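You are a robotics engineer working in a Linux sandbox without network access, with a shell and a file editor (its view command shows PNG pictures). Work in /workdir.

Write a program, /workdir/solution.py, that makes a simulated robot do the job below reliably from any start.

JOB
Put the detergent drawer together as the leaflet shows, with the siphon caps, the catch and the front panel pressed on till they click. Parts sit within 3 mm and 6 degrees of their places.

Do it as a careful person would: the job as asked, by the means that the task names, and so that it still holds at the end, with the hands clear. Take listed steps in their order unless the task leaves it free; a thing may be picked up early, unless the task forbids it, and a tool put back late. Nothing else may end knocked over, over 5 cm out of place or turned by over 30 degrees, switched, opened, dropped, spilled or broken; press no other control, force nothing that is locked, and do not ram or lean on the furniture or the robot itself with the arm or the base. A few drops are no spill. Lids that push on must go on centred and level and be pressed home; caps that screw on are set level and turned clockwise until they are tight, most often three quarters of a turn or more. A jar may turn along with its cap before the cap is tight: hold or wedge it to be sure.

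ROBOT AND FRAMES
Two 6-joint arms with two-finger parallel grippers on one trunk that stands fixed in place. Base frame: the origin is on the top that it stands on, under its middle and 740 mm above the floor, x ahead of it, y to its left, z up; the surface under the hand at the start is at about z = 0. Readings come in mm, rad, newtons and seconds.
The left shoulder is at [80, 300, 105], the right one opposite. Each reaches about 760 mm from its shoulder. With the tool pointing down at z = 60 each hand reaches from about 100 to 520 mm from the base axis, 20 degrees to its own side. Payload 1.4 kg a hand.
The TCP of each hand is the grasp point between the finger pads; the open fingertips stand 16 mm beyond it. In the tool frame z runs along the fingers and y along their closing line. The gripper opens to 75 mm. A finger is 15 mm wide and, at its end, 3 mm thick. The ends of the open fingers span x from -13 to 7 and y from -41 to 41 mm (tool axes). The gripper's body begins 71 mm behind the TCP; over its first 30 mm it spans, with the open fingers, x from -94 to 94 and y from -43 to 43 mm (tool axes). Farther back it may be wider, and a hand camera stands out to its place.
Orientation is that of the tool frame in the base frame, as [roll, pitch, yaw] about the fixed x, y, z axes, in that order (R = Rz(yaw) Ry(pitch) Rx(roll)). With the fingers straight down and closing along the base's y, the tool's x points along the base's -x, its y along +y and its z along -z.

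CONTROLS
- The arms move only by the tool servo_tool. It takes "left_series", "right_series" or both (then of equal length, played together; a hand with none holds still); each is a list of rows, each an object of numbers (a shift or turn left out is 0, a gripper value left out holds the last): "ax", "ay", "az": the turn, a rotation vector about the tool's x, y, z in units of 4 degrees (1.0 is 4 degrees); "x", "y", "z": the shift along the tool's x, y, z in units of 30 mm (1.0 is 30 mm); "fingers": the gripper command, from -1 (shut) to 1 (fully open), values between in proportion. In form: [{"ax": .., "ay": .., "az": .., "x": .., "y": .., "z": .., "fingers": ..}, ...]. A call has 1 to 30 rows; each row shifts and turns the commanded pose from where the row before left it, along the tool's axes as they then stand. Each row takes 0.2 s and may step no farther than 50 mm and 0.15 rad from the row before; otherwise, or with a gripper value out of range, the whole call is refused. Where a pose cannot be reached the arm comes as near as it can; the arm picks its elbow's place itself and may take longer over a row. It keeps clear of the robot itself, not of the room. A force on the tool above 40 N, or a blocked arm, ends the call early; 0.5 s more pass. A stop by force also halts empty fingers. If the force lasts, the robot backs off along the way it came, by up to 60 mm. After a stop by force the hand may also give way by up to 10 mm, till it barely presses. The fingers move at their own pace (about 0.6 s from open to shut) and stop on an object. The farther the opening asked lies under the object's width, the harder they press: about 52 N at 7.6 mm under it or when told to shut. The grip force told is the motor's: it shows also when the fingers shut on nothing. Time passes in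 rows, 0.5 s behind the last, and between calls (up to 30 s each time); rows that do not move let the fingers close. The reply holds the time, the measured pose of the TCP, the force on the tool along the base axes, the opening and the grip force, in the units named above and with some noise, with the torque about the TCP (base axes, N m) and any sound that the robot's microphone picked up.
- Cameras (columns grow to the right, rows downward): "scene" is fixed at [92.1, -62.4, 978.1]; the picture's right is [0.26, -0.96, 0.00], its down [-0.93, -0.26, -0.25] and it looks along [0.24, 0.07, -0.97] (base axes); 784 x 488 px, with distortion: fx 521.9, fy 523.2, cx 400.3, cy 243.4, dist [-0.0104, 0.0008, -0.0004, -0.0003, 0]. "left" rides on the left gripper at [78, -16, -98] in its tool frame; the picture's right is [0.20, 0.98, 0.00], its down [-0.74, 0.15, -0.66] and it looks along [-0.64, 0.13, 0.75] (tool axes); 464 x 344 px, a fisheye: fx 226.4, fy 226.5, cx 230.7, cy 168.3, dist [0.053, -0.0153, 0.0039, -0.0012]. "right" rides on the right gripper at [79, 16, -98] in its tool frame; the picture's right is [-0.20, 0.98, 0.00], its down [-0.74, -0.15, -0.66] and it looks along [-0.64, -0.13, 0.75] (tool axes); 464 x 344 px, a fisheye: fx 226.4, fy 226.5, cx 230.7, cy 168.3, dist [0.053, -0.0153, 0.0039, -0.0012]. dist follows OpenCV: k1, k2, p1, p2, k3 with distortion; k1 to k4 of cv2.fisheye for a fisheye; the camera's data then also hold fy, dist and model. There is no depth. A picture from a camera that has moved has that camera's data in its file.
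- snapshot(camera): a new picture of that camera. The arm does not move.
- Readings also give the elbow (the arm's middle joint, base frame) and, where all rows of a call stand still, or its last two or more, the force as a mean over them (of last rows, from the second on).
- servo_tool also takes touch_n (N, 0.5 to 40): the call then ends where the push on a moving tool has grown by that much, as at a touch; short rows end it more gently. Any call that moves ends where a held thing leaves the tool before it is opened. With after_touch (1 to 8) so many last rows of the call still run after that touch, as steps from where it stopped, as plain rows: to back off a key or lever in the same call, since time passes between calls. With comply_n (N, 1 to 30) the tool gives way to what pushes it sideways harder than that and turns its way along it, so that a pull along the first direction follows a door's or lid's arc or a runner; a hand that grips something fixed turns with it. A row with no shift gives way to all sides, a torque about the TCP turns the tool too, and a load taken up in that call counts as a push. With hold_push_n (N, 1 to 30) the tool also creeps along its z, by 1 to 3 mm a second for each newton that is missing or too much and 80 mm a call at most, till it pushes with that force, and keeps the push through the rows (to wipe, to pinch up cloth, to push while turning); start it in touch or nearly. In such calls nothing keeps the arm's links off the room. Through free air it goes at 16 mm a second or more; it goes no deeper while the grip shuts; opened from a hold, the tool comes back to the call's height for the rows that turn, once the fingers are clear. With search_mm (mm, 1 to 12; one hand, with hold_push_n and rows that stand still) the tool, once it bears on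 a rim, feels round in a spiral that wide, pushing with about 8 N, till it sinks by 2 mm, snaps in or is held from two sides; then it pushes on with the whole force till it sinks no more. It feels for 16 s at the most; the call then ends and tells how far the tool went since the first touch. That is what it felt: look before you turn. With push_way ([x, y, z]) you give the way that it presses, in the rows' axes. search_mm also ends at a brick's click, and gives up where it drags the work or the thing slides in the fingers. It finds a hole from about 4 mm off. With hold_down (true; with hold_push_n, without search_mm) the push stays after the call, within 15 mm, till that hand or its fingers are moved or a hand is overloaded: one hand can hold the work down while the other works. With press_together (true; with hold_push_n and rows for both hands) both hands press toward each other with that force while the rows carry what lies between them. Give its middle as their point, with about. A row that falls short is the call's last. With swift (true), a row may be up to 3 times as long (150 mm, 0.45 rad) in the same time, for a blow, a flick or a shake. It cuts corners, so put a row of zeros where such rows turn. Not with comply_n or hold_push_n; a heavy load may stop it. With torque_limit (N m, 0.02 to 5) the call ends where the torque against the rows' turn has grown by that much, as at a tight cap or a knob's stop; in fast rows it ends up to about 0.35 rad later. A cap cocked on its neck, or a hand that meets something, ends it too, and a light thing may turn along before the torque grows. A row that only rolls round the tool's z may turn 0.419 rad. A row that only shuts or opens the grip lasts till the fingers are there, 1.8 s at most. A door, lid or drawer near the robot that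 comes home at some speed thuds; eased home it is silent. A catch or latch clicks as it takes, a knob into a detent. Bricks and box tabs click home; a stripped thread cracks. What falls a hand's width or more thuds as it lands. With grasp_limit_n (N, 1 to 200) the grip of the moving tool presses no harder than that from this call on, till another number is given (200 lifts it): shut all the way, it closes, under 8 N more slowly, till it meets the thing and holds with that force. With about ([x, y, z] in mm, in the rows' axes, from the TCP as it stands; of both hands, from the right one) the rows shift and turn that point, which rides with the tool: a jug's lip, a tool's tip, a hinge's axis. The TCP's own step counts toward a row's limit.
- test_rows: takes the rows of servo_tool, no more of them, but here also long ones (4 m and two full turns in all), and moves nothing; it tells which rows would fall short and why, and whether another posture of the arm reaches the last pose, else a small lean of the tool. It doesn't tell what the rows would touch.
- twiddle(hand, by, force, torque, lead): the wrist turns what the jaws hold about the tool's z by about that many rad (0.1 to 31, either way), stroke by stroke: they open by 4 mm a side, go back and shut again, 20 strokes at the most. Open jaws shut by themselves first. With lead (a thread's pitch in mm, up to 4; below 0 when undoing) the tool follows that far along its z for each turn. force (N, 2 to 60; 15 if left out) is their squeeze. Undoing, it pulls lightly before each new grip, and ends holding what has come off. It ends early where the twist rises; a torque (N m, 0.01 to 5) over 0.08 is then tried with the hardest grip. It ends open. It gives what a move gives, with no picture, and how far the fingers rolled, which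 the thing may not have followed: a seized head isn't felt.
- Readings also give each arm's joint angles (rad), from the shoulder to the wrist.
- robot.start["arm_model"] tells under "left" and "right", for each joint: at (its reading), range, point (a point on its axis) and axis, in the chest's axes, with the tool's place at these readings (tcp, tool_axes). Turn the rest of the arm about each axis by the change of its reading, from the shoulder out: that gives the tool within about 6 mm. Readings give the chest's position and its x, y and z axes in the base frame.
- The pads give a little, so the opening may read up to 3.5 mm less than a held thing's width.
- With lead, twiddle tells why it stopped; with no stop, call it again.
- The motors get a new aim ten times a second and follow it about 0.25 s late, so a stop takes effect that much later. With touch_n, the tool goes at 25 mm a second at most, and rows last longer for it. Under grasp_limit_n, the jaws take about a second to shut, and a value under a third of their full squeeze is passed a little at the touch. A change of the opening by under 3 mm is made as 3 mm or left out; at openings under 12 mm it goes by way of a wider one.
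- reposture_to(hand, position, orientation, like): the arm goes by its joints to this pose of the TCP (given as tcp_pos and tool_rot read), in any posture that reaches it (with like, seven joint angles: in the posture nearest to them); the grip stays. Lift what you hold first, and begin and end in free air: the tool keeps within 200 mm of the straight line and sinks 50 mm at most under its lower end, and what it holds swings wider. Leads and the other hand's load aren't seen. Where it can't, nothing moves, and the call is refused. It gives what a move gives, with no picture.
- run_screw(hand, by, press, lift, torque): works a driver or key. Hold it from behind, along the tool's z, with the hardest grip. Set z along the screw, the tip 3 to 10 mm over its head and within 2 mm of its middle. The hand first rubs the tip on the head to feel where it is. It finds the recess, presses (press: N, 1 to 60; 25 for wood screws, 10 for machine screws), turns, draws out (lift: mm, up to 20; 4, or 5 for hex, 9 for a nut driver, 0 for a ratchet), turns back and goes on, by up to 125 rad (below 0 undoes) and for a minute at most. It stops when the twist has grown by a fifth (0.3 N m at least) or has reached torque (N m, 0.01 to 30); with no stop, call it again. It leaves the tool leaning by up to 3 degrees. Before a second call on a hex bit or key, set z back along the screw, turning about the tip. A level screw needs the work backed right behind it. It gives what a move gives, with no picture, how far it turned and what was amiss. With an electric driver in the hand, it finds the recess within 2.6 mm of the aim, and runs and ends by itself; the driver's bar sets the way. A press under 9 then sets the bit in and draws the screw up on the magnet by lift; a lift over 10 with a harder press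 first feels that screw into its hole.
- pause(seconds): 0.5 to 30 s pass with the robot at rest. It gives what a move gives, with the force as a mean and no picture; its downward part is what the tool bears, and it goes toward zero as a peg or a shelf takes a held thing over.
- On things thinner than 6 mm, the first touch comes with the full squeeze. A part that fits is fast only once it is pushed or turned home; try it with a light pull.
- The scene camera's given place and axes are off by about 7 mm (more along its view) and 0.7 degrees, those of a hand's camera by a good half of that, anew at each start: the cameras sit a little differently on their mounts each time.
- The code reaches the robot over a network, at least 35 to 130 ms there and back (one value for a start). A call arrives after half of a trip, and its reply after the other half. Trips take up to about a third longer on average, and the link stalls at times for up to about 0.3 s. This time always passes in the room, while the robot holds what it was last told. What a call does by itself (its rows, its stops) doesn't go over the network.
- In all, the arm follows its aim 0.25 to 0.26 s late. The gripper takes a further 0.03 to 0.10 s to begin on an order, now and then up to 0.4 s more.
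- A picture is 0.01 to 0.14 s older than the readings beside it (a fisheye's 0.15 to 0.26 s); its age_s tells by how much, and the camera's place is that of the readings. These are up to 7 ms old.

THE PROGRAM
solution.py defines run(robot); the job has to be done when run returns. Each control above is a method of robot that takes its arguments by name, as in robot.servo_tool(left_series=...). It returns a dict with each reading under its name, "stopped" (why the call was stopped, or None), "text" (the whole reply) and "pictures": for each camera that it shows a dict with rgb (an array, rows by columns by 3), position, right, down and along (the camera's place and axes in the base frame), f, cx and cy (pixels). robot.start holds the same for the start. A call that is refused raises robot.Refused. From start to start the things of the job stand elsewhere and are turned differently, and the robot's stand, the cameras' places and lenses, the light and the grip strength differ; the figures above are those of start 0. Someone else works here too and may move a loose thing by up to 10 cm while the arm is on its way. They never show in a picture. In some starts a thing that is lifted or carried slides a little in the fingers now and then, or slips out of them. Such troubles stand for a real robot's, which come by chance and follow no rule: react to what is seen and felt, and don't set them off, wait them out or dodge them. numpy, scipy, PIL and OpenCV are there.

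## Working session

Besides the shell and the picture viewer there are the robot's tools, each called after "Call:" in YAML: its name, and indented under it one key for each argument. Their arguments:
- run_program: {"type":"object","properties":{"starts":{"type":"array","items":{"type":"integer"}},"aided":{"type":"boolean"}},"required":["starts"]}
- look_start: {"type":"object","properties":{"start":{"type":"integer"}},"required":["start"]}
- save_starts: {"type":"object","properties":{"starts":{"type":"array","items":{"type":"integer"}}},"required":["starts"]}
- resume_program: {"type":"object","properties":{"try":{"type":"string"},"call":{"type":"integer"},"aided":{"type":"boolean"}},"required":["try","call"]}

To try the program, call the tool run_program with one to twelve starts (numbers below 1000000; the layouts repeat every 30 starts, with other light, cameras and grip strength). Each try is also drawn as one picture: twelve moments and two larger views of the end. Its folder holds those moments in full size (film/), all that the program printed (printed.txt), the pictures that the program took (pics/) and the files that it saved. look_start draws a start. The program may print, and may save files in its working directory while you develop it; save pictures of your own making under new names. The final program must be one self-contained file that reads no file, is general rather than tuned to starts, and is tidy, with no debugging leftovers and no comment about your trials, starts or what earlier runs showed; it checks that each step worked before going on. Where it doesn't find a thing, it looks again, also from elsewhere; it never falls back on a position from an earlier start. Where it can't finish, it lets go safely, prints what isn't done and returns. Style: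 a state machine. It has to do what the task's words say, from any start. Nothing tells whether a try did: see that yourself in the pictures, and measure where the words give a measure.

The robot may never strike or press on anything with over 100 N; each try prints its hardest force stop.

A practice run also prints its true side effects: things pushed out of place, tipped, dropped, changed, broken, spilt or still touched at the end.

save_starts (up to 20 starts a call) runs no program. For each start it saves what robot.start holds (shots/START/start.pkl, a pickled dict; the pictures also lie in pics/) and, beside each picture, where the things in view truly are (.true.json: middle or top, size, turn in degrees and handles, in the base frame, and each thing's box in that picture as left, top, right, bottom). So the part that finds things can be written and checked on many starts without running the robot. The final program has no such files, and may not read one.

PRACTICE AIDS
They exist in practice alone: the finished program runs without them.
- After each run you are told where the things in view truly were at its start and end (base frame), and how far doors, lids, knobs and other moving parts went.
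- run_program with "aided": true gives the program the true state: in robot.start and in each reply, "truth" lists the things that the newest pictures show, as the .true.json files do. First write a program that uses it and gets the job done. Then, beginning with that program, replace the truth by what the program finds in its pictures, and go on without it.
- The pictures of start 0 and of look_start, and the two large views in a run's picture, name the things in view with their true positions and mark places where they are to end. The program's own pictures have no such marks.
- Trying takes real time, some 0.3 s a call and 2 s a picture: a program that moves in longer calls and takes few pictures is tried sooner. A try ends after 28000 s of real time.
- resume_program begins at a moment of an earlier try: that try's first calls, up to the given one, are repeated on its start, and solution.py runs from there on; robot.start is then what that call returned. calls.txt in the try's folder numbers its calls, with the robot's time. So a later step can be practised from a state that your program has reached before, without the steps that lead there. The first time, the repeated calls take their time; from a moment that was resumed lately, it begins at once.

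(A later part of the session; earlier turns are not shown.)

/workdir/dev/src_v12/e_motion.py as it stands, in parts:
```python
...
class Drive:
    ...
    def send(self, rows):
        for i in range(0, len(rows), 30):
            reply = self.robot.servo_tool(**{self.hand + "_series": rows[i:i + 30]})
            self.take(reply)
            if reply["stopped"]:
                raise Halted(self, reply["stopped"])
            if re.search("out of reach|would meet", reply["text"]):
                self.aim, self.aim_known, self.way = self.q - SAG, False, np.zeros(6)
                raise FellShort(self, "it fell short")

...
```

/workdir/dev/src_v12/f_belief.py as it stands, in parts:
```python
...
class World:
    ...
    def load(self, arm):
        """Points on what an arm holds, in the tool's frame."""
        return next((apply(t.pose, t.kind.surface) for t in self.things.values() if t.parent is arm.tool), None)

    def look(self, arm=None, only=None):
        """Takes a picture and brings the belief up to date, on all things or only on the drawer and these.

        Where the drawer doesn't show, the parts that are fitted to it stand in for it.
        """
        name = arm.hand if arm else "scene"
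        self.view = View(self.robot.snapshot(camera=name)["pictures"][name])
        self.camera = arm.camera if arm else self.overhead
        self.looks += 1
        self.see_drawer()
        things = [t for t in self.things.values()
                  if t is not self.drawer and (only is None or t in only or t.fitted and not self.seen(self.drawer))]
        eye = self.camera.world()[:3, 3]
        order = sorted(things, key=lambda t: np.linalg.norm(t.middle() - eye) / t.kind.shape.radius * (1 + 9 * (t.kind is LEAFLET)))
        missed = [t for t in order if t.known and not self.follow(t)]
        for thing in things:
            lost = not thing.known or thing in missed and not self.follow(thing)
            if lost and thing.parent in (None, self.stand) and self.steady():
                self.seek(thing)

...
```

```bash
cd /workdir; cat dev/seq.py | head -30; ls runs/062_start391/pics | tail -4; sed -n 141,502p runs/062_start391/calls.txt | paste -sd'|' | sed 's/servo_tool/sv/g; s/snapshot/sn/g; s/ s / /g' | cut -c1-6000; grep -n repos runs/062_start391/calls.txt runs/062_start394/calls.txt
```

```text
"seq.py run: the states of a run, compressed"
import sys,re,glob
for run in sys.argv[1:]:
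  for d in sorted(glob.glob('/workdir/runs/'+run)):
    out=[];part=None;last=None
    for l in open(d+'/trace.txt'):
        m=re.match(r'\[(\d+) \d+s\] (\w+) (.*?) ?cpu',l)
        if 'nohelper' in l: out.append('NH')
        if 'NO ROUTE' in l: out.append('NR')
        p=re.match(r'\[(\d+) \d+s\] plan .* (left|right) w (\d+) .* ([+-]\d+) ([+-]\d+) .*(final|\])$',l.strip())
        if p: out.append('<%s%s %s %s%s>'%(p[2][0],p[3],p[4],p[5],'F' if p[6]=='final' else ''))
        if not m: continue
        n,s,pt=m.groups()
        if s in('next_step','reach','release','carry','grip','accept'): continue
        if pt!=part: out.append('\n  %s:'%pt.upper()); part=pt
        if s==last and s=='enter': out[-1]+='+'
        else: out.append({'plan':'P'+n,'straddle':'g','back_off':'BO','watch':'w','enter':'e','lower':'l','press':'p','check':'c','set_down':'sd','start_over':'SO','hook':'h','find_ribs':'rib'}.get(s,s.upper()+n))
        last=s
    print(d.split('/')[-1],' '.join(out))
548_right.json
548_right.png
551_right.json
551_right.png
141 280.9 sn|142 283.2 sv|143 283.3 sn|144 286.4 sv|145 286.5 sn|146 288.8 sv|147 289.9 sv|148 293.0 sv|149 293.1 sn|150 299.9 sv|151 301.3 sv|152 301.4 sn|153 303.2 sv|154 310.0 sv|155 310.1 sn|156 312.5 sv|157 312.6 sn|158 312.8 sn|159 315.2 sv|160 315.3 sn|161 315.6 sn|162 318.0 sv|163 318.1 sn|164 318.3 sn|165 320.3 sv|166 323.7 sv|167 324.9 sv|168 325.0 sn|169 326.5 sv|170 328.8 sv|171 328.9 sn|172 329.2 sn|173 335.8 sv|174 341.7 sv|175 341.8 sn|176 343.8 sv|177 346.0 sv|178 346.1 sn|179 350.6 sv|180 350.6 sn|181 354.6 sv|182 354.7 sn|183 358.2 reposture_to|184 359.1 sv|185 361.1 sv|186 364.1 sv|187 364.2 sn|188 369.1 sv|189 369.2 sn|190 372.0 sv|191 374.2 sv|192 374.3 sn|193 376.7 sv|194 376.8 sn|195 378.6 sv|196 378.7 sn|197 379.9 sv|198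 381.5 sv|199 383.7 sv|200 383.8 sn|201 386.2 sv|202 386.3 sn|203 388.1 sv|204 388.2 sn|205 389.5 sv|206 391.2 sv|207 394.1 sv|208 394.2 sn|209 399.4 sv|210 399.5 sn|211 401.4 sv|212 406.8 sv|213 406.9 sn|214 409.3 sv|215 409.4 sn|216 409.7 sn|217 412.1 sv|218 412.2 sn|219 412.4 sn|220 414.9 sv|221 415.0 sn|222 415.3 sn|223 417.7 sv|224 417.8 sn|225 418.1 sn|226 420.1 sv|227 423.5 sv|228 424.7 sv|229 424.8 sn|230 426.3 sv|231 428.5 sv|232 428.6 sn|233 428.9 sn|234 435.4 sv|235 440.9 sv|236 441.0 sn|237 442.8 sv|238 445.2 sv|239 445.3 sn|240 447.7 sv|241 447.8 sn|242 449.6 sv|243 449.7 sn|244 451.5 sv|245 454.8 sv|246 454.9 sn|247 458.3 sv|248 458.4 sn|249 460.1 sv|250 465.5 sv|251 465.6 sn|252 468.9 sv|253 469.0 sn|254 469.2 sn|255 472.6 sv|256 472.7 sn|257 472.9 sn|258 475.8 sv|259 475.9 sn|260 476.1 sn|261 479.1 sv|262 479.1 sn|263 479.4 sn|264 482.2 sv|265 485.6 sv|266 486.8 sv|267 486.9 sn|268 488.3 sv|269 490.5 sv|270 490.6 sn|271 490.9 sn|272 499.6 sv|273 504.7 sv|274 504.8 sn|275 506.7 sv|276 508.9 sv|277 509.0 sn|278 511.5 sv|279 511.6 sn|280 513.4 sv|281 513.5 sn|282 515.3 sv|283 518.5 sv|284 518.6 sn|285 521.3 sv|286 525.0 sv|287 525.1 sn|288 527.1 sv|289 532.9 sv|290 533.0 sn|291 535.4 sv|292 535.5 sn|293 535.8 sn|294 538.3 sv|295 538.4 sn|296 538.7 sn|297 541.1 sv|298 541.2 sn|299 541.6 sn|300 543.7 sv|301 547.3 sv|302 548.5 sv|303 548.6 sn|304 549.9 sv|305 552.2 sv|306 552.3 sn|307 552.5 sn|308 563.4 sv|309 567.5 sv|310 567.6 sn|311 571.3 sv|312 573.5 sv|313 573.6 sn|314 576.1 sv|315 576.2 sn|316 578.7 sv|317 578.8 sn|318 580.9 sv|319 584.1 sv|320 584.2 sn|321 588.9 sv|322 594.6 sv|323 594.7 sn|324 597.1 sv|325 599.3 sv|326 599.4 sn|327 601.6 sv|328 602.8 sv|329 604.0 sv|330 607.0 sv|331 607.2 sn|332 610.4 sv|333 617.1 sv|334 619.3 sv|335 619.4 sn|336 621.2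 sv|337 623.4 sv|338 623.5 sn|339 625.9 sv|340 626.0 sn|341 628.5 sv|342 628.6 sn|343 630.6 sv|344 630.7 sn|345 632.2 sv|346 633.6 sv|347 635.8 sv|348 636.1 sn|349 639.4 sv|350 646.1 sv|351 647.9 sv|352 648.0 sn|353 649.6 sv|354 651.8 sv|355 651.9 sn|356 654.3 sv|357 654.4 sn|358 656.1 sv|359 656.2 sn|360 657.4 sv|361 658.6 sv|362 661.8 sv|363 661.9 sn|364 664.6 sv|365 668.1 sv|366 668.2 sn|367 670.5 sv|368 676.6 sv|369 676.7 sn|370 680.7 sv|371 680.8 sn|372 681.1 sn|373 685.1 sv|374 685.2 sn|375 685.6 sn|376 690.4 sv|377 693.3 sv|378 694.5 sv|379 695.7 sv|380 697.1 sv|381 698.3 sv|382 698.4 sn|383 699.9 sv|384 702.1 sv|385 702.2 sn|386 712.3 sv|387 716.0 sv|388 716.1 sn|389 718.3 sv|390 720.5 sv|391 720.6 sn|392 723.1 sv|393 723.2 sn|394 725.4 sv|395 725.5 sn|396 726.8 sv|397 730.1 sv|398 730.1 sn|399 732.8 sv|400 737.3 sv|401 737.4 sn|402 739.6 sv|403 741.8 sv|404 741.9 sn|405 743.8 sv|406 745.0 sv|407 746.2 sv|408 749.2 sv|409 749.3 sn|410 756.9 sv|411 763.6 sv|412 765.4 sv|413 765.5 sn|414 768.9 sv|415 771.1 sv|416 771.2 sn|417 778.1 sv|418 778.2 sn|419 784.6 sv|420 784.7 sn|421 786.6 sv|422 789.8 sv|423 789.9 sn|424 798.5 sv|425 805.2 sv|426 806.4 sv|427 806.5 sn|428 809.0 sv|429 811.2 sv|430 811.3 sn|431 812.9 sv|432 814.1 sv|433 815.3 sv|434 817.5 sv|435 817.6 sn|436 825.5 sv|437 832.2 sv|438 834.0 sv|439 834.1 sn|440 836.4 sv|441 838.6 sv|442 838.7 sn|443 841.2 sv|444 841.3 sn|445 847.6 sv|446 847.7 sn|447 849.6 sv|448 852.8 sv|449 852.9 sn|450 861.2 sv|451 867.9 sv|452 869.3 sv|453 869.4 sn|454 871.9 sv|455 874.1 sv|456 874.2 sn|457 876.7 sv|458 876.8 sn|459 878.9 sv|460 880.1 sv|461 881.3 sv|462 883.8 sv|463 883.9 sn|464 887.1 sv|465 893.8 sv|466 895.4 sv|467 895.5 sn|468 897.4 sv|469 899.6 sv|470 899.7 sn|471 902.2 sv|472 902.3 sn|473 904.3 sv|474 904.4 sn|475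 906.0 sv|476 909.2 sv|477 909.3 sn|478 912.0 sv|479 915.9 sv|480 916.0 sn|481 918.0 sv|482 923.4 sv|483 923.5 sn|484 926.0 sv|485 926.1 sn|486 927.7 sn|487 930.9 sv|488 933.3 sv|489 934.5 sv|490 935.7 sv|491 936.9 sv|492 938.1 sv|493 939.4 sv|494 940.8 sv|495 942.0 sv|496 942.1 sn|497 943.6 sv|498 945.8 sv|499 945.9 sn|500 951.5 sv|501 958.3 sv|502 959.7 sv
runs/062_start391/calls.txt:183:183 358.2 s reposture_to
runs/062_start394/calls.txt:374:374 652.8 s reposture_to
```

```bash
cd /workdir; python3 - <<'E'
import json,glob,os,numpy as np
js=sorted(glob.glob('runs/062_start391/pics/*.json'))
print(len(js)); print(json.load(open(js[60])).keys())
snaps=[l.split() for l in open('runs/062_start391/calls.txt') if 'snapshot' in l]
print(len(snaps))
js2=[j for j in js if not os.path.basename(j).startswith('000')]
print(len(js2))
for s,j in zip(snaps,js2):
    if 168<=int(s[0])<=212:
        c=json.load(open(j)); print(s[0],s[1],os.path.basename(j),np.round(c['position']),np.round(c['along'],2))
E
```

```text
191
dict_keys(['position', 'right', 'down', 'along', 'f', 'cx', 'cy', 'fy', 'dist', 'model', 'age_s'])
188
188
168 325.0 200_right.json [420. -89. 118.] [ 0.19  0.93 -0.32]
171 328.9 204_right.json [420. -88. 157.] [ 0.19  0.93 -0.31]
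172 329.2 205_left.json [216. 109. 196.] [ 0.68 -0.68 -0.26]
175 341.8 208_left.json [422.  -4. 163.] [ 0.92  0.25 -0.29]
178 346.1 212_left.json [430. -12. 145.] [ 0.94  0.23 -0.27]
180 350.6 214_left.json [532. -96. 137.] [ 0.2   0.78 -0.59]
182 354.7 216_left.json [530. -93. 216.] [ 0.28  0.73 -0.62]
187 364.2 222_left.json [505. -36. 265.] [ 0.44  0.59 -0.68]
189 369.2 224_left.json [427. -21. 168.] [ 0.93  0.29 -0.23]
192 374.3 227_left.json [430. -22. 146.] [ 0.92  0.29 -0.26]
194 376.8 229_left.json [430. -20. 135.] [ 0.92  0.3  -0.27]
196 378.7 231_left.json [432. -23. 117.] [ 0.91  0.3  -0.27]
200 383.8 236_left.json [429. -22. 134.] [ 0.91  0.3  -0.28]
202 386.3 238_left.json [431. -21. 134.] [ 0.91  0.3  -0.28]
204 388.2 240_left.json [433. -23. 118.] [ 0.91  0.3  -0.28]
208 394.2 244_left.json [423. -18. 209.] [ 0.94  0.28 -0.17]
210 399.5 246_left.json [294. 162. 205.] [ 0.06 -0.97 -0.23]
```

```bash
cd /workdir; python3 - <<'E'
import cv2,numpy as np
ims=[]
for n in (205,208,212,214,216,222,224,231):
    im=cv2.imread('runs/062_start391/pics/%d_left.png'%n)[::-1,::-1].copy(); im=cv2.resize(im,None,fx=.75,fy=.75,interpolation=cv2.INTER_AREA); cv2.putText(im,str(n),(5,20),0,.7,(0,0,255),2); ims.append(im)
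cv2.imwrite('view/a.png',np.vstack([np.hstack(ims[:4]),np.hstack(ims[4:])]))
E
cat src/c_parts.py | sed -n 1,89p
```

```text
# ---------------------------------------------------------------- the parts

# Hue in degrees and strength of each colour; white things have none.
PINK, YELLOW, GREEN, BLUE, ORANGE, BROWN = (-16, 0.27), (48.5, 0.68), (137, 0.33), (-146, 0.6), (26.5, 0.82), (33.5, 0.38)
RIM = 46.0
FLOOR = 4.0
RIB_PITCH = 6.0
RECESS = 100
UPRIGHT = np.eye(3)
HALF_TURN = (0, 180)
ANY_TURN = tuple(range(0, 360, 15))


def drawer_shape():
    walls = [(-72, 72, -120, -116.6), (-65, 65, -116.6, -100.5), (-65, -62.5, -100.5, 120), (62.5, 65, -100.5, 120),
             (-62.5, 62.5, 117.5, 120), (3.5, 10.5, -100.5, 117.5), (10.5, 62.5, -22.5, -4.3), (10.5, 62.5, 57.7, 65.9),
             (-62.5, 3.5, -52.5, -49.4), (-62.5, -55.5, -100.5, -52.5), (-3.5, 3.5, -100.5, -52.5)]
    socket = [(23.1, 25.6, 73.8, 110.5), (47.3, 49.9, 73.8, 110.5), (25.6, 47.3, 73.8, 76.4), (25.6, 47.3, 108, 110.5)]
    guides = [(x, x + 5, y, y + 2.55) for x in (-62.5, -1.5) for y in (-0.3, 7.9, 59.9, 68.2)]
    return Shape([box(*w, 0, RIM) for w in walls + socket + guides] + [box(-62.5, 62.5, -100.5, 117.5, 0, FLOOR)])


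def panel_shape():
    hooks = [box(s * x0, s * x1, y0, 9.4, 0, 45.6) for s in (-1, 1) for x0, x1, y0 in ((72.8, 77.7, 0), (66.4, 72.8, 5.2))]
    return Shape([box(-85, 85, -19.6, 0, 0, 72, 2.5), box(-59.6, 59.6, 0, 4.8, 46.3, 51.4)] + hooks)


def cup_shape(half, stem):
    x, y = 22.25, half - 2.75
    walls = [(-25, -x, -half, half), (x, 25, -half, half), (-x, x, -half, -y), (-x, x, y, half)]
    solids = [box(*w, 0, 55.8) for w in walls] + [box(-x, x, -y, y, 0, 2.5)]
    return Shape(solids + ([drum(2.5, 4.05, 44.4, 4.05), drum(44.4, 4.05, 46, 2.6)] if stem else []))


def leaflet_shape():
    return Shape([Solid([(x, y, z) for x in (-210, 210) for y, z in ((0, 0), (141, 265), (142, 264), (1, 0))])], 8)


class Kind:
    """A sort of thing. Its frame has its origin under its middle as it stands upright.

    rests: how it may be laid out on the table; falls: how else it may come to lie; leans: how it may lean on something;
    turns: turns about its z that leave it the same;
    pinches: places to grip it, as closing axis, width, points for the pads' middles, and a handicap;
    enough: how much of it a picture has to show.
    """

    def __init__(self, shape, colour, rests=(UPRIGHT,), falls=(), turns=(0,), pinches=(), enough=0.8, leans=()):
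        self.shape, self.colour, self.pinches, self.enough = shape, colour, pinches, enough
        self.lumps = [thinned(along_edges([s], 30), 4) for s in (shape.solids if colour == BLUE else [shape.hull])]
        self.turns = [pose(about(EZ, a)) for a in turns]
        self.ways = [pose(R, np.r_[-(R @ shape.middle)[:2], -(shape.corners @ R[2]).min()]) for R in rests + falls + leans]
        self.rests, self.usual = self.ways[:len(rests + falls)], len(rests)
        self.surface = thinned(along_edges([shape.hull], 12), 8)


def cup_kind(half, colour, stem):
    heights = [59, 57, 55, 48, 36]
    pinches = [(0, 50, grid([0], [0, 12 - half, half - 12], heights), 0)]
    pinches += [(1, 2 * half, grid([0, -13, 13], [0], heights), 0) if half <= 30 else (2, 55.8, grid([-21, 21], [-34, 34], [27.9]), 0)]
    pinches += [(0, 3, grid([-23.6, 23.6], [0], [56, 50]), 1.5), (1, 3, grid([0], [1.4 - half, half - 1.4], [56, 50]), 1)] * stem
    return Kind(cup_shape(half, stem), colour, (UPRIGHT,), (about(EX, 90), about(EY, 90), about(EX, 180)), HALF_TURN, pinches)


DRAWER = Kind(drawer_shape(), None)
LEAFLET = Kind(leaflet_shape(), None, enough=0.3)
STAND = Kind(Shape([box(-40, 40, 2.5, 25, 0, 21), box(-40, 40, -25, -2.5, 0, 21), box(-40, 40, -2.5, 2.5, 0, 6)]), BROWN, turns=HALF_TURN, enough=0.55)
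PANEL = Kind(panel_shape(), None, (UPRIGHT, about(EX, 90)), (), (0,),
             [(1, 19.6, grid([0, -20, 20, -40, 40], [-9.8], [65, 67]), 0),
              (0, 11.3, grid([-72, 72], [9.5, 10.5, 11.5, 12.5, 13.5], [28, 38]), 0)],
             leans=tuple(about(EX, angle) for angle in (-65, -45, -25, 25, 45, 65)))
CATCH = Kind(Shape([box(-10, 10, -15, 15, 0, 27.7, 1.6)], 1.5), ORANGE, (UPRIGHT, about(EY, 90)),
             (about(EX, 90), about(EX, 180)), HALF_TURN,
             [(0, 20, grid([0], [0, -5, 5], [31, 29, 27, 22, 14, 5]), 0),
              (1, 30, grid([0, -4, 4, -8, 8], [0], [31, 29, 27, 24, 20, 14, 5, 0]), 0)])
GATE = Kind(Shape([box(-32, 32, -1.8, 1.8, 0, 49.6, 1), box(-17.7, 17.7, -5.6, 5.6, 47.5, 61.8, 1.5)], 2), BLUE,
            (about(EX, 85.3),), (about(EX, 180),), HALF_TURN,
            [(1, 12, grid([0], [0], [58, 60, 62]), 0), (0, 36, grid([0], [0, -4, -8, 4, 8], [58, 61]), 0),
             (0, 64, grid([0], [0, -5, 5], [10, 25]), 2)])
BASKET = cup_kind(23, GREEN, False)
BLEACH = cup_kind(30, YELLOW, True)
SOFTENER = cup_kind(38, PINK, True)
CAP = Kind(Shape([drum(0, 11.3, 13.5, 8.9), drum(13.5, 8.9, 48.8, 8.9), drum(48.8, 14.95, 52, 14.95), drum(52, 7.7, 67, 7.7)], 2),
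           BLUE, (UPRIGHT, about(EX, 85.8)), (), ANY_TURN, [(0, 16, grid([0], [0, -3, 3], [62, 64, 66]), 0), (0, 18, grid([0], [0, -3, 3], [26, 36]), 0)])

SLOT = pose(None, (0, 0, 6))  # where the gate stands in its stand
ABOUT_FACE = pose(about(EZ, 180), (0, -19.6, 0))  # swaps the panel's front and back
```

View /workdir/view/a.png

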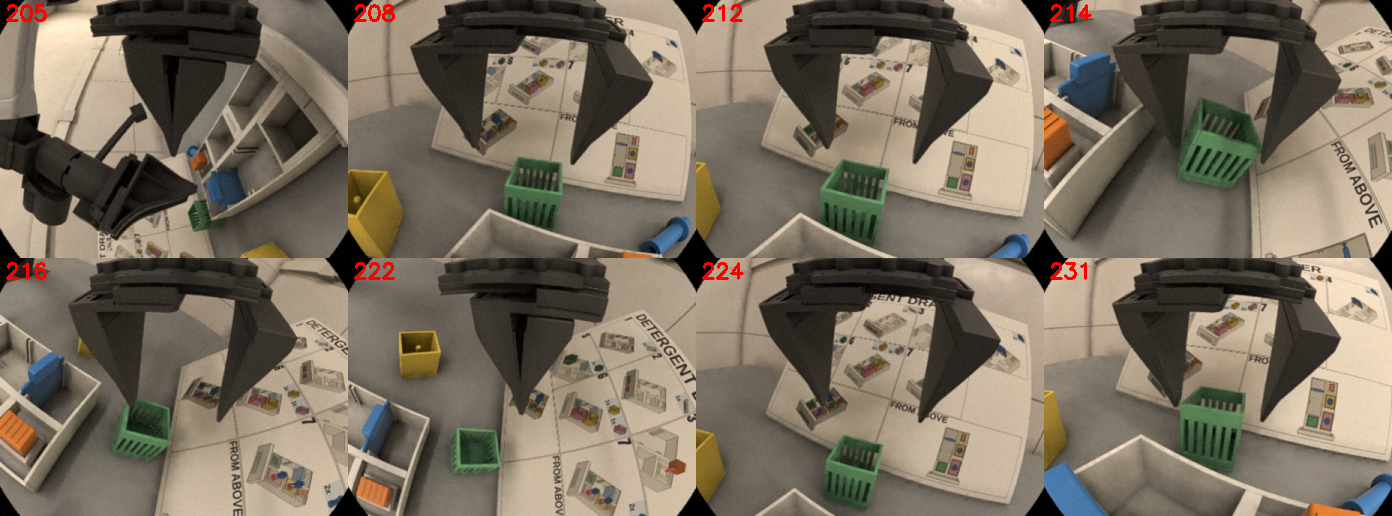

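```bash
cd /workdir; cat src/f_belief.py | sed -n 1,557p | cut -c1-200 | head -c 29000
```

```text
# ---------------------------------------------------------------- what is where

STATES = 132
DRIFT = 0.005  # rad by which a joint's reading is off, beyond its steady error
LINKS = [Shape([drum(0, 36, UPPER_ARM, 36)], 50), Shape([drum(-20, 40, FOREARM[2], 36, FOREARM[0] + 8)], 50)]
MOTOR = Shape([Solid(46 * unit(grid(*[(-1, 0, 1)] * 3)))], 50)


class Belief:
    """One Kalman filter over the arms' reading errors and the poses of the cameras and the things."""

    def __init__(self):
        self.cov = np.zeros((STATES, STATES))
        self.members, self.used = [], 0

    def join(self, member, count):
        self.members.append(member)
        self.used += count
        return slice(self.used - count, self.used)

    def transform(self, rows, slopes):
        """Replaces some states by sums of all."""
        self.cov[rows] = slopes @ self.cov
        self.cov[:, rows] = self.cov @ slopes.T

    def update(self, slopes, information, pull):
        """Takes in a measurement of slopes @ state, given as its information and information times residual."""
        gain = self.cov @ slopes.T @ np.linalg.inv(np.eye(len(slopes)) + information @ slopes @ self.cov @ slopes.T)
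        step = gain @ pull
        self.cov -= gain @ information @ slopes @ self.cov
        self.cov = (self.cov + self.cov.T) / 2
        for member in self.members:
            member.correct(step[member.rows])


class Frame:
    """An uncertain pose within another frame."""

    def __init__(self, belief, parent, place, cov):
        self.belief, self.rows = belief, belief.join(self, 6)
        self.put(parent, place, cov)

    def put(self, parent, place, cov):
        self.parent, self.pose = parent, place
        self.belief.cov[self.rows] = self.belief.cov[:, self.rows] = 0
        self.loosen(cov)

    def move_to(self, parent):
        """Hands the frame over to another parent, where it is."""
        self.pose, slopes = self.within(parent) if parent else (self.world(), self.motion())
        self.parent = parent
        self.belief.transform(self.rows, slopes)

    def loosen(self, cov):
        self.belief.cov[self.rows, self.rows] += cov

    def correct(self, step):
        self.pose = self.pose @ nudge(step)

    def world(self):
        return self.parent.world() @ self.pose if self.parent else self.pose

    def motion(self):
        """How the frame moves, in its own axes, with the filter's states."""
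        slopes = adjoint(inv(self.pose)) @ self.parent.motion() if self.parent else np.zeros((6, STATES))
        slopes[:, self.rows] += np.eye(6)
        return slopes

    def within(self, other):
        """The pose in another frame, and how that moves with the states."""
        T = inv(other.world()) @ self.world()
        return T, self.motion() - adjoint(inv(T)) @ other.motion()


class Arm(Drive):
    """An arm whose true joint angles are its readings plus a steady and a drifting error."""

    def __init__(self, robot, hand, belief):
        self.belief, self.rows = belief, belief.join(self, 12)
        self.errors, self.shunned, self.trail = np.zeros(12), [], []
        belief.cov[self.rows, self.rows] = np.diag(np.r_[[0.03] * 6, [DRIFT] * 6] ** 2)
        self.tool = Frame(belief, self, np.eye(4), spread(1.5, 0.4))
        self.camera = Frame(belief, self.tool, drawn_mount(hand), spread(4, 0.4))
        super().__init__(robot, hand)

    def take(self, reply):
        before = self.q
        super().take(reply)
        kept = np.exp(-np.linalg.norm(self.q - before) / 1.5 - 0.03)
        rows = slice(self.rows.start + 6, self.rows.stop)
        self.errors[6:] *= kept
        self.belief.cov[rows] *= kept
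        self.belief.cov[:, rows] *= kept
        self.belief.cov[rows, rows] += np.eye(6) * DRIFT ** 2 * (1 - kept ** 2)

    def correct(self, step):
        self.errors += step

    def error(self):
        return self.errors[:6] + self.errors[6:]

    def world(self):
        return forward(self.hand, self.q + self.error())

    def motion(self):
        slopes = np.zeros((6, STATES))
        slopes[:, self.rows] = np.tile(jacobian(self.hand, self.q + self.error()), 2)
        return slopes

    def joints_for(self, T):
        """The readings at which the tool truly has these poses."""
        return inverse(self.hand, T @ inv(self.tool.pose)) - self.error()

    def tool_at(self, q):
        return forward(self.hand, q + self.error()) @ self.tool.pose

    def run_up(self, T):
        """Joint steps over which the tool comes down to this pose, each long enough to take up the gears' slack."""
        q = self.joints_for(T)
        for height in (8, 12, 16, 20):
            down = (self.joints_for(shifted(T, -4 * EZ)) - q) * height / 4
            steps = np.where(down < 0, -1, 1) * np.maximum(np.abs(down), RUN_UP)
            if self.tool_at(q - steps)[2, 3] > T[2, 3] + 6:
                break
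        return steps

    def screens(self, margin):
        """The arm's shapes, with their poses and margins, as they hide things from a camera."""
        q = self.q + self.error()
        places = chain(self.hand, q)[1]
        links = [pose(rolls(2, -SIDE[self.hand] * q[0]) @ rolls(1, pitch), place) for pitch, place in zip(np.cumsum(q[1:3]), places)]
        motors = [(MOTOR, pose(None, place), 4) for place in (*places[1:], arm_balls(self.hand, q)[-1])]
        return [(gripper(round(self.width)), self.tool.world(), margin)] + [(s, T, 4) for s, T in zip(LINKS, links)] + motors


class Thing(Frame):
    """A part, or something else on the table. Its parent is what it stands in or is held by."""

    def __init__(self, belief, name, kind):
        super().__init__(belief, None, np.eye(4), 0)
        self.name, self.kind = name, kind
        self.known = self.confirmed = self.oriented = self.handled = self.fitted = False
        self.score = self.look = 0

    def middle(self):
        return apply(self.world(), self.kind.shape.middle)

    def perched(self):
        """Whether it lies on or leans against something."""
        return apart(self.kind, self.world(), levelled(self.kind, self.world())) > 4

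    def lay(self, place, mm, degrees, perched=False):
        """Takes it to rest about at this pose. The catch, and the panel unless it lies flat, look much the same either way round."""
        place = place if perched else levelled(self.kind, place)
        self.put(None, place, on_table(place, self.kind, mm, degrees, perched))
        self.known, self.oriented = True, not (self.kind is CATCH or self.kind is PANEL and place[2, 2] > 0.2)

    def turn_over(self, S):
        """Describes it anew after a turn that leaves it the same."""
        slopes = np.zeros((6, STATES))
        slopes[:, self.rows] = adjoint(inv(S))
        self.pose = self.pose @ S
        self.belief.transform(self.rows, slopes)

    def rides_on(self, other):
        return self.parent is other or isinstance(self.parent, Thing) and self.parent.rides_on(other)

    def held(self):
        return self.parent is not None and not isinstance(self.parent, Thing)

    def slide(self, mm, degrees):
        """Covariance of a slide: in the fingers, in its seat or on the table."""
        if self.held():
            A = adjoint(inv(self.pose) @ pose(None, PAD))
            return A @ spread(mm * np.array([1, 0.1, 1]), degrees * np.array([0.3, 1, 0.3])) @ A.T
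        return spread(mm, degrees) if self.parent else on_table(self.world(), self.kind, mm, degrees, self.perched())

    def unsettle(self, mm, degrees):
        self.loosen(self.slide(mm, degrees))

    def pinch(self, arm, grasp):
        """Takes it into the fingers, which centre it and turn it to their faces."""
        self.move_to(arm.tool)
        point, normal = apply(grasp, PAD), self.pose[:3, :3] @ grasp[:3, 1]
        squared = pose(Rotation.align_vectors([EY], [normal])[0].as_matrix() @ self.pose[:3, :3])
        self.pose = shifted(squared, apply(self.pose, point) * [1, 0, 1] - apply(squared, point))
        A = adjoint(inv(self.pose) @ pose(None, PAD))
        slopes = np.zeros((6, STATES))
        slopes[:, self.rows] = A @ np.diag([1, 0, 1, 0, 1, 0]) @ np.linalg.inv(A)
        self.belief.transform(self.rows, slopes)
        self.loosen(A @ spread([0.7, 0.4, 0.7], [1, 1.5, 1]) @ A.T)
        self.handled, self.fitted, arm.clicked = True, False, False


def on_table(T, kind, mm, degrees, perched=False):
    """Covariance of a pose that may slide and turn on the table; perched on something, it may also rise and tilt."""
    A = adjoint(inv(T) @ pose(None, apply(T, kind.shape.middle)))
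    rise, tilt = (8, 450 / kind.shape.radius) if perched else (0.2, 0.1)
    return A @ spread([mm, mm, rise], [tilt, tilt, degrees]) @ A.T


def apart(kind, a, b):
    """How far the corners of a thing lie apart at two poses, at its best turn."""
    return min(np.linalg.norm(apply(a @ S, kind.surface) - apply(b, kind.surface), axis=1).max() for S in kind.turns)


def nearest_rest(kind, T):
    """Of a thing's ways to rest on the table, the one nearest to a pose."""
    return max(kind.rests, key=lambda rest: max(rest[2, :3] @ (T @ S)[2, :3] for S in kind.turns))


def nearest_turn(kind, T, wanted):
    """The turn that leaves a thing the same and brings its pose nearest to the wanted one."""
    return max(kind.turns, key=lambda S: np.trace((T @ S)[:3, :3].T @ wanted[:3, :3]))


def levelled(kind, T):
    """The pose nearest to this one in which a thing rests on the table."""
    rest = max((rest @ S for rest in kind.rests for S in kind.turns), key=lambda turned: turned[2, :3] @ T[2, :3])
    M = T[:3, :3] @ rest[:3, :3].T
    flat = pose(turn(np.arctan2(M[1, 0] - M[0, 1], M[0, 0] + M[1, 1]) * EZ)) @ rest
    return shifted(flat, (apply(T, kind.shape.middle) - apply(flat, kind.shape.middle)) * [1, 1, 0])


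def misjudgement(shape, T):
    """Covariance of the errors that all edges share when a camera has a shape at this pose."""
    ray = shape.middle - inv(T)[:3, 3]
    mm = 0.001 * np.linalg.norm(ray) * (1 + shape.rounding.max() / 2)
    depth = np.r_[0.001 * ray * np.linalg.norm(ray) / shape.radius, 0, 0, 0]
    A = adjoint(pose(None, shape.middle))
    return A @ (spread(mm, mm / shape.levers / DEG) + np.outer(depth, depth)) @ A.T


def passing(kind):
    """The share of its edges that a thing has to match."""
    return 0.45 if kind in (DRAWER, STAND, PANEL) else 0.5


class World:
    """The things on the table, found and followed in the cameras' pictures."""

    def __init__(self, robot):
        self.robot, self.belief = robot, Belief()
        self.arms = [Arm(robot, hand, self.belief) for hand in HANDS]
        self.arms[0].other, self.arms[1].other = self.arms[::-1]
        self.guise = Frame(self.belief, None, np.eye(4), 0)
        self.overhead = Frame(self.belief, None, View(robot.start["pictures"]["scene"]).told, spread(8, 0.7))
        kinds = {"drawer": DRAWER, "leaflet": LEAFLET, "panel": PANEL, "softener cup": SOFTENER, "bleach cup": BLEACH,
                 "basket": BASKET, "catch": CATCH, "stand": STAND, "gate": GATE, "first cap": CAP, "second cap": CAP}
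        self.things = {name: Thing(self.belief, name, kind) for name, kind in kinds.items()}
        self.drawer, self.stand, self.gate = (self.things[name] for name in ("drawer", "stand", "gate"))
        self.looks, self.view, self.camera = 0, None, None

    def known(self, but=None):
        return [t for t in self.things.values() if t.known and t is not but]

    def pinch(self, thing, arm, grasp):
        """Gives a thing to an arm. Its camera will always misjudge it in the same way: that is the thing's guise."""
        thing.pinch(arm, grasp)
        self.guise.put(thing, np.eye(4), misjudgement(thing.kind.shape, thing.within(arm.camera)[0]))

    def load(self, arm):
        """Points on what an arm holds, in the tool's frame."""
        return next((apply(t.pose, t.kind.surface) for t in self.things.values() if t.parent is arm.tool), None)

    def look(self, arm=None, only=None):
        """Takes a picture and brings the belief up to date, on all things or only on the drawer and these.

        Where the drawer doesn't show, the parts that are fitted to it stand in for it.
        """
        name = arm.hand if arm else "scene"
        self.view = View(self.robot.snapshot(camera=name)["pictures"][name])
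        self.camera = arm.camera if arm else self.overhead
        self.looks += 1
        self.see_drawer()
        things = [t for t in self.things.values()
                  if t is not self.drawer and (only is None or t in only or t.fitted and not self.seen(self.drawer))]
        eye = self.camera.world()[:3, 3]
        order = sorted(things, key=lambda t: np.linalg.norm(t.middle() - eye) / t.kind.shape.radius * (1 + 9 * (t.kind is LEAFLET)))
        missed = [t for t in order if t.known and not self.follow(t)]
        for thing in things:
            lost = not thing.known or thing in missed and not self.follow(thing)
            if lost and thing.parent in (None, self.stand) and self.steady():
                self.seek(thing)

    def see_drawer(self):
        """Follows the drawer; where it fits badly, looks for a better fit, turned any way or shifted."""
        drawer = self.drawer
        missed = drawer.known and not self.follow(drawer)
        if not drawer.known or missed or self.seen(drawer) and drawer.score < 0.6:
            self.seek(drawer, 0.7 * drawer.known)
        if missed and not self.seen(drawer):
            self.trail(drawer)

    def seen(self, thing):
        return thing.known and thing.look == self.looks

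    def steady(self):
        """Whether the camera's pose beside the drawer is known well."""
        slopes = self.camera.within(self.drawer)[1][3:]
        return self.drawer.known and np.trace(slopes @ self.belief.cov @ slopes.T) < (2.5 * DEG) ** 2

    def screens(self, thing, place):
        """All that may hide a thing at this pose: shapes, their poses and margins."""
        shapes = [s for arm in self.arms for s in arm.screens(0.3 if thing.parent is arm.tool else 1.5)]
        for other in self.things.values():
            if other.rides_on(thing):
                shapes.append((other.kind.shape, place @ inv(thing.world()) @ other.world(), 0.3))
            elif other.known and other is not thing:
                shapes.append((other.kind.shape, other.world(), 0.3 if thing.rides_on(other) else 0.8))
        return shapes

    def sight(self, thing, T, cov):
        camera = self.camera.world()
        up = unit([0, -0.88, 0.47]) if thing.kind is LEAFLET else (camera @ T)[2, :3] * (thing.kind is not PANEL or not thing.held())
        screens = [(shape, inv(camera) @ place, margin) for shape, place, margin in self.screens(thing, camera @ T)]
        return Sighting(self.view, thing.kind.shape, thing.kind.colour, T, cov, up, screens)

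    def sight_at(self, thing, place, perched):
        """Fits a thing from a guess at its place in the room."""
        kind, guess = thing.kind, inv(self.camera.world()) @ place
        slopes = adjoint(inv(guess)) @ self.camera.motion()
        loose = on_table(place, kind, 20, 4) if kind is LEAFLET else on_table(place, kind, 2 + 0.05 * kind.shape.radius, 6, perched)
        return self.sight(thing, guess, loose + slopes @ self.belief.cov @ slopes.T * (0.05 if self.steady() else 0.5))

    def fuse(self, sighting, frame, camera, shape, suspect):
        """Takes a sighting into the filter. If it is far off, the suspect has slid; without one it is left out."""
        T, slopes = frame.within(camera)
        damping = np.linalg.inv(np.eye(6) + sighting.information @ misjudgement(shape, T) * (0.2 if frame is self.guise else 1))
        information = damping @ sighting.information
        pull = damping @ (sighting.pull + sighting.information @ offset(inv(T) @ sighting.pose))
        if shape is CAP.shape:
            information[5] = information[:, 5] = pull[5] = 0
        expected = information + information @ slopes @ self.belief.cov @ slopes.T @ information
        surprise = pull @ np.linalg.solve(expected + 1e-6 * np.diag(np.diag(expected)) + 1e-9 * np.eye(6), pull)
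        if surprise > 30 and suspect:
            move = offset(inv(T) @ sighting.pose)
            degrees = np.linalg.norm(move[3:]) / DEG * (suspect.kind.shape is shape)
            suspect.unsettle(max(np.linalg.norm(move[:3]), 3), max(degrees, 100 / suspect.kind.shape.radius))
        elif surprise > 60:
            return False
        self.belief.update(slopes, information, pull)
        return True

    def adopt(self, thing, sighting, perched=False):
        """Takes a thing to be where a sighting has it."""
        thing.lay(self.camera.world() @ sighting.pose, 60, 20, perched)
        self.fuse(sighting, thing, self.camera, thing.kind.shape, thing)
        thing.score, thing.look = sighting.score, self.looks

    def see_fingers(self, arm):
        """Learns how a camera sits on its hand from the open fingers in its first picture."""
        T, slopes = arm.tool.within(arm.camera)
        view, shape = View(self.robot.start["pictures"][arm.hand]), finger_ends(OPEN + 1.3)
        sighting = Sighting(view, shape, DARK, T, slopes @ self.belief.cov @ slopes.T + spread(0.3, 0.01), -EZ)
        if sighting.score > 0.4:
            self.fuse(sighting, arm.tool, arm.camera, shape, None)

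    def follow(self, thing):
        """Fits a thing near where it is thought to be; false if the picture should show it there but doesn't.

        A mere glimpse of the drawer suits too many poses, so it counts only if it fits beyond doubt.
        """
        own = thing.held() and thing.parent is self.camera.parent
        frame, shape = self.guise if own else thing, thing.kind.shape
        T, slopes = frame.within(self.camera)
        distance = np.linalg.norm(apply(T, shape.middle))
        if self.seen(thing) or shape.radius / distance * self.view.focal[0] < 7:
            return True
        cov = slopes @ self.belief.cov @ slopes.T
        if thing is not self.drawer and not thing.held() and not self.steady():
            return True
        sighting = self.sight(thing, T, cov * 1.5 + spread(0.2, 0.2))
        if sighting.length < 40 or sighting.seen < 0.2:
            return True
        sure = 0.28 if thing.held() and thing.kind.colour and not own else 0.58
        if thing is self.drawer:
            doubtful, slide, better = 0.8, thing.slide(10, 3), sighting.score + 0.08
        else:
            doubtful = 0 if thing.fitted or not (thing.parent or thing.handled) else 0.42 if own else 0.7 if thing.parent else 0.8
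            slide, better = thing.slide(max(shape.radius / 12, 4), 6), max(sighting.score + 0.12, sure)
        if sighting.score < doubtful:
            wider = self.sight(thing, T, cov * 1.5 + spread(0.2, 0.2) + slide)
            sighting = wider if wider.score > better and wider.seen > 0.6 * sighting.seen else sighting
        if thing is self.drawer and sighting.seen < 0.3 and sighting.score < doubtful:
            return True
        squarish = thing.kind in (BASKET, BLEACH) and not thing.parent
        if squarish and sighting.score < 0.78 and sighting.seen > 0.5 and self.mistaken(thing, sighting):
            return True
        thing.score = sighting.score
        if thing.fitted:
            suspect = self.drawer if sighting.score > 0.7 else None
        else:
            suspect = thing if sighting.score > sure or not thing.handled else None
        needed = 0.7 if own and thing.kind is PANEL else min(passing(thing.kind), sure)
        if sighting.score > needed and self.fuse(sighting, frame, self.camera, shape, suspect):
            thing.look = self.looks
            thing.confirmed |= self.camera is not self.overhead
        return self.seen(thing) or sighting.seen < (0.3 if thing is self.drawer else 0.4)

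    def mistaken(self, thing, sighting):
        """Tries a nearly square thing a quarter turn from a sighting; true if it fits clearly better like that."""
        turned = self.sight(thing, sighting.pose @ pose(about(EZ, 90)), spread(4, 2))
        better = turned.score > max(sighting.score + 0.1, 0.65)
        if better:
            self.adopt(thing, turned, thing.perched())
        return better

    def trail(self, thing):
        """Looks for a thing by its edges alone, farther and farther round the place where it was."""
        T, slopes = thing.within(self.camera)
        cov = slopes @ self.belief.cov @ slopes.T + on_table(thing.world(), thing.kind, 10, 3)
        best = None
        for shift in sorted(grid(range(-100, 101, 25), range(-100, 101, 25), [0]), key=np.linalg.norm)[1:61]:
            sighting = self.sight(thing, T @ pose(None, shift), cov)
            if sighting.seen > 0.25 and sighting.score > (best.score if best else max(0.55, thing.score + 0.2)):
                best = sighting
                if best.score > 0.7:
                    break
        if best:
            self.adopt(thing, best)

    def face(self, panel):
        """Tells the panel's front from its back by its dark recess; false if the picture leaves that open."""
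        T, slopes = panel.within(self.camera)
        facing = T if inv(T)[1, 3] < 0 else T @ ABOUT_FACE
        dark = recess(self.view, facing)
        place = facing if dark > 0.2 else facing @ ABOUT_FACE
        cov = slopes @ self.belief.cov @ slopes.T + spread([5, 2, 0.3], [0.2, 0.2, 1])
        best = max((self.sight(panel, place @ pose(None, x * EX), cov) for x in (0, -12, 12, -24, 24)), key=lambda fit: fit.support)
        blank = dark < 0.14 and self.seen(panel) and best.seen > 0.85 and unit(inv(facing)[:3, 3])[1] < -0.45
        told = best.score > 0.5 and (dark > 0.25 or blank)
        if told:
            self.adopt(panel, best, panel.perched())
        return told

    def uncovered(self, thing):
        """The pixels in which a thing may be sought: not the robot's, the leaflet's, or those of its like."""
        view, camera = self.view, self.camera.world()
        uv = np.stack(np.meshgrid(*[np.arange(1.5, n, 4) for n in view.light.shape[::-1]]), -1)
        rays = view.rays(uv).reshape(-1, 3) @ camera[:3, :3].T
        ends = camera[:3, 3] + rays * (camera[2, 3] / np.maximum(-rays[:, 2], 0.05))[:, None]
        free = np.ones(len(ends), bool)
        covers = [s for arm in self.arms for s in arm.screens(3)]
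        covers += [(t.kind.shape.hull, t.world(), 8 if t.kind is LEAFLET else 3) for t in self.known(thing)
                   if (t.kind.colour == thing.kind.colour or t.kind is LEAFLET) and not t.rides_on(thing)]
        for shape, T, margin in covers:
            free &= ~shape.hides(apply(inv(T), camera[:3, 3]), apply(inv(T), ends), margin)
        free = cv2.resize(free.reshape(uv.shape[:2]).astype(np.float32), view.light.shape[::-1]) > 0.5
        if thing.kind.colour in (BROWN, None):
            free &= cv2.dilate(view.share(BLUE), np.ones((3, 3), np.uint8)) < 0.5
        return (free * view.usable).astype(np.float32)

    def ground(self, uv, height):
        """Where the rays through pixels meet a level."""
        camera = self.camera.world()
        rays = self.view.rays(uv) @ camera[:3, :3].T
        return camera[:3, 3] + rays * ((camera[2, 3] - height) / np.maximum(-rays[..., 2], 0.05))[..., None]

    def seeds(self, kind, share):
        """Places on the table where the picture has much of a colour."""
        if kind is LEAFLET:
            return grid(range(430, 680, 60), range(-420, 321, 60), [0])
        rows, columns = np.nonzero(cv2.erode((share > 0.5).astype(np.uint8), np.ones((3, 3), np.uint8)))
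        places = self.ground(np.c_[columns, rows], kind.shape.middle[2]) * [1, 1, 0]
        front, side = (560, 560) if kind is DRAWER else (680, 760)
        places = places[(places[:, 0] > -20) & (places[:, 0] < front) & (np.abs(places[:, 1]) < side)]
        seeds = []
        while len(places) > 8 and len(seeds) < 12:
            near = np.linalg.norm(places[::len(places) // 100 + 1, None, :2] - places[:, :2], axis=2) < kind.shape.radius * 0.8
            seeds.append(places[near[near.sum(1).argmax()]].mean(0))
            places = places[np.linalg.norm(places - seeds[-1], axis=1) > kind.shape.radius * 0.8]
        return seeds

    def perches(self, kind, seeds):
        """Places in, on and against the drawer and the stand that the camera could take for these on the table."""
        eye = self.camera.world()[:3, 3] - kind.shape.middle[2] * EZ
        levels = grid([self.drawer], (FLOOR, RIM / 2, RIM)) + grid([self.stand], (10, 21))
        places = [(under, seed + (eye - seed) * level / eye[2]) for seed in seeds for under, level in levels if under.known]
        return [p for under, p in places if under.kind.shape.hull.distance(apply(inv(under.world()), p)) < 15]

    def propped(self, thing, T):
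        """Whether a thing at this pose has another one to lean on."""
        return any(t.kind.shape.hull.distance(apply(inv(t.world()) @ T, thing.kind.surface)).min() < 10 for t in self.known(thing))

    def guesses(self, thing, share, free):
        """Poses at which a thing's silhouette suits the picture, the best first, each with the number of its way to lie."""
        kind, view, back = thing.kind, self.view, inv(self.camera.world())
        found, seeds = [], self.seeds(kind, share * free)
        if thing.handled and kind is not PANEL:
            seeds += self.perches(kind, seeds)
        for seed, (number, rest) in itertools.product(seeds, enumerate(kind.ways if thing.handled else kind.ways[:kind.usual])):
            upright = abs(rest[2, 2]) > 0.9
            period = 15 if kind is CAP and upright else 180 if upright and len(kind.turns) > 1 else 360
            for yaw in (-97, -90, -83) if kind is LEAFLET else range(0, period, 15):
                T = pose(about(EZ, yaw), seed) @ rest
                middle = apply(T, kind.shape.middle)
                local = apply(back, middle)
                size = kind.shape.radius / np.linalg.norm(local) * view.focal[0]
                if 7 < size < 260 and local[2] > 0.3 * np.linalg.norm(local):
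                    score, shift = contrast(view, kind, back @ T, share, free, int(min(size * 0.6, 14 if kind is LEAFLET else 40)))
                    T = shifted(T, self.ground(view.project(local) + shift, middle[2]) - middle)
                    if score > 0.3 and (number < len(kind.rests) or self.propped(thing, T)):
                        found.append((score, T, number))
        best = []
        for score, T, number in sorted(found, key=lambda f: -f[0])[:60 + 100 * thing.handled]:
            same = (n == number and apart(kind, T, other) < min(0.6 * kind.shape.radius, 18 + 100 * (kind.colour is None))
                    for _, other, n in best)
            if len(best) < 8 + 8 * thing.handled and (not best or score > 0.7 * best[0][0]) and not any(same):
                best.append((score, T, number))
        return best

    def seek_in_stand(self, gate, share, free):
        """Looks for the gate all along its stand's slot; true if it is there."""
        (T, slopes), best = self.stand.within(self.camera), None
        for x in sorted(range(-56, 57, 8), key=abs):
            place = shifted(SLOT, x * EX)
            moves = adjoint(inv(place)) @ slopes
            play = spread([4, 1.5, 0.3 + abs(x) / 30], [4, 0.3 + abs(x) / 8, 1.5])
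            sighting = self.sight(gate, T @ place, moves @ self.belief.cov @ moves.T + play)
            if sighting.seen > 0.25 and sighting.score > (best[0].score + 0.03 if best else 0.55):
                if contrast(self.view, GATE, sighting.pose, share, free, 0)[0] > 0.4:
                    best = sighting, place, play
        if best:
            gate.put(self.stand, *best[1:])
            self.fuse(best[0], gate, self.camera, GATE.shape, gate)
            gate.known, gate.oriented, gate.score, gate.look = True, True, best[0].score, self.looks
        return bool(best)

    def seek(self, thing, least=0):
        """Looks for a thing anywhere in the picture. The gate begins in its stand, and is not to be taken for a cap."""
        kind = thing.kind
        if kind is CAP and not (self.gate.known or self.gate.handled):
            return
        share, free = self.view.share(kind.colour), self.uncovered(thing)
        if kind is GATE and (self.stand.known and self.seek_in_stand(thing, share, free) or not (thing.confirmed or thing.handled)):
            return
        results = []
        for score, T, number in self.guesses(thing, share, free):
            perched = number >= len(kind.rests) or T[2, 3] > kind.rests[number][2, 3] + 1
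            sighting = self.sight_at(thing, T, perched)
            score = contrast(self.view, kind, sighting.pose, share, free, 0)[0]
            if sighting.score > max(passing(kind), least) and sighting.seen > 0.5 and score > (0.3 if kind in (DRAWER, LEAFLET) else 0.55):
                merit = sighting.score + score - 0.12 * (number >= kind.usual) - 0.06 * perched
                
```

```bash
cd /workdir; tail -12 src/f_belief.py; python3 - <<'E'
import json,glob,os,numpy as np
run='runs/062_start394'
js=[j for j in sorted(glob.glob(run+'/pics/*.json')) if not os.path.basename(j).startswith('000')]
calls=[l.split() for l in open(run+'/calls.txt')]
snaps=[c for c in calls if c[3]=='snapshot']
print(len(js),len(snaps))
m={s[0]:j for s,j in zip(snaps,js)}
for c in calls[318:400]:
    if c[0] in m:
        d=json.load(open(m[c[0]])); print(c[0],c[1],os.path.basename(m[c[0]]),np.round(d['position']),np.round(d['along'],2))
    else: print(c[0],c[1],c[3][:5],end=' | ')
E
```

```text
                if kind is DRAWER and sighting.score > 0.7:
                    break
        if results:
            before, oriented = thing.world(), thing.known and thing.oriented
            self.adopt(thing, *max(results, key=lambda result: result[0])[1:])
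            thing.turn_over(nearest_turn(kind, thing.world(), before))
            unmoved = apart(kind, before, thing.world()) < 8
            thing.oriented |= oriented and unmoved
            thing.confirmed = thing.confirmed and unmoved or kind is LEAFLET
        elif thing.known and kind not in (DRAWER, LEAFLET):
            thing.known = thing.confirmed and contrast(self.view, kind, thing.within(self.camera)[0], share, free, 3)[0] > 0.25

164 164
319 566.4 servo | 320 569.1 servo | 321 569.2 364_right.json [ 492. -129.  230.] [-0.19 -0.18 -0.97]
322 570.9 servo | 323 573.1 servo | 324 573.1 368_right.json [ 490. -130.  206.] [-0.23 -0.17 -0.96]
325 575.7 servo | 326 575.7 370_right.json [ 489. -128.  212.] [-0.2  -0.15 -0.97]
327 577.4 servo | 328 577.5 372_right.json [ 488. -127.  193.] [-0.19 -0.15 -0.97]
329 579.0 servo | 330 582.2 servo | 331 582.3 375_right.json [ 492. -125.  284.] [-0.21 -0.15 -0.97]
332 585.8 servo | 333 585.9 377_right.json [392.  41. 282.] [-0.12 -0.18 -0.98]
334 587.9 servo | 335 592.5 servo | 336 592.5 380_left.json [212.  96. 225.] [ 0.61  0.17 -0.77]
337 595.0 servo | 338 595.0 382_right.json [394.  34. 247.] [-0.14 -0.18 -0.97]
339 595.4 383_left.json [212.  96. 225.] [ 0.61  0.17 -0.77]
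340 598.0 servo | 341 598.0 385_right.json [393.  38. 246.] [-0.13 -0.17 -0.98]
342 598.4 386_left.json [212.  96. 225.] [ 0.61  0.17 -0.78]
343 601.1 servo | 344 601.1 388_right.json [392.  36. 248.] [-0.13 -0.17 -0.98]
345 601.4 389_left.json [212.  96. 225.] [ 0.61  0.17 -0.78]
346 604.0 servo | 347 604.1 392_right.json [393.  37. 251.] [-0.13 -0.16 -0.98]
348 604.4 393_left.json [212.  96. 224.] [ 0.61  0.17 -0.78]
349 607.4 servo | 350 609.8 servo | 351 611.0 servo | 352 612.3 servo | 353 613.5 servo | 354 613.6 399_right.json [392.  36. 206.] [-0.13 -0.15 -0.98]
355 614.9 servo | 356 617.1 servo | 357 617.1 402_right.json [392.  35. 243.] [-0.14 -0.15 -0.98]
358 628.4 servo | 359 635.1 servo | 360 636.2 servo | 361 636.3 407_left.json [437. -91. 183.] [-0.71 -0.63 -0.32]
362 638.0 servo | 363 640.1 servo | 364 640.2 410_left.json [438. -95. 106.] [-0.74 -0.59 -0.32]
365 642.5 servo | 366 642.5 412_left.json [440. -94. 106.] [-0.74 -0.59 -0.33]
367 644.8 servo | 368 644.8 414_left.json [441. -95. 110.] [-0.73 -0.6  -0.33]
369 646.9 servo | 370 647.0 416_left.json [442. -96.  82.] [-0.73 -0.59 -0.33]
371 648.8 servo | 372 651.8 servo | 373 651.8 419_left.json [438. -92. 192.] [-0.7  -0.64 -0.32]
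374 652.8 repos | 375 657.9 servo | 376 657.9 422_left.json [271. -79. 277.] [ 0.35 -0.14 -0.93]
377 660.5 servo | 378 662.7 servo | 379 662.7 425_left.json [268. -78. 196.] [ 0.37 -0.14 -0.92]
380 664.4 servo | 381 665.6 servo | 382 666.8 servo | 383 669.6 servo | 384 669.7 430_left.json [267. -81. 262.] [ 0.38 -0.13 -0.92]
385 674.1 servo | 386 674.1 433_left.json [371. -59. 238.] [-0.35 -0.33 -0.88]
387 676.0 servo | 388 678.1 servo | 389 678.2 436_left.json [376. -58. 210.] [-0.37 -0.31 -0.88]
390 680.9 servo | 391 680.9 438_left.json [373. -60. 210.] [-0.37 -0.31 -0.88]
392 683.0 servo | 393 683.1 440_left.json [373. -61. 193.] [-0.37 -0.32 -0.88]
394 684.7 servo | 395 686.0 servo | 396 689.2 servo | 397 689.3 444_left.json [368. -50. 290.] [-0.33 -0.37 -0.86]
398 693.3 servo | 399 696.9 servo | 400 697.0 447_left.json [314.  74. 279.] [-0.32 -0.37 -0.87]
```

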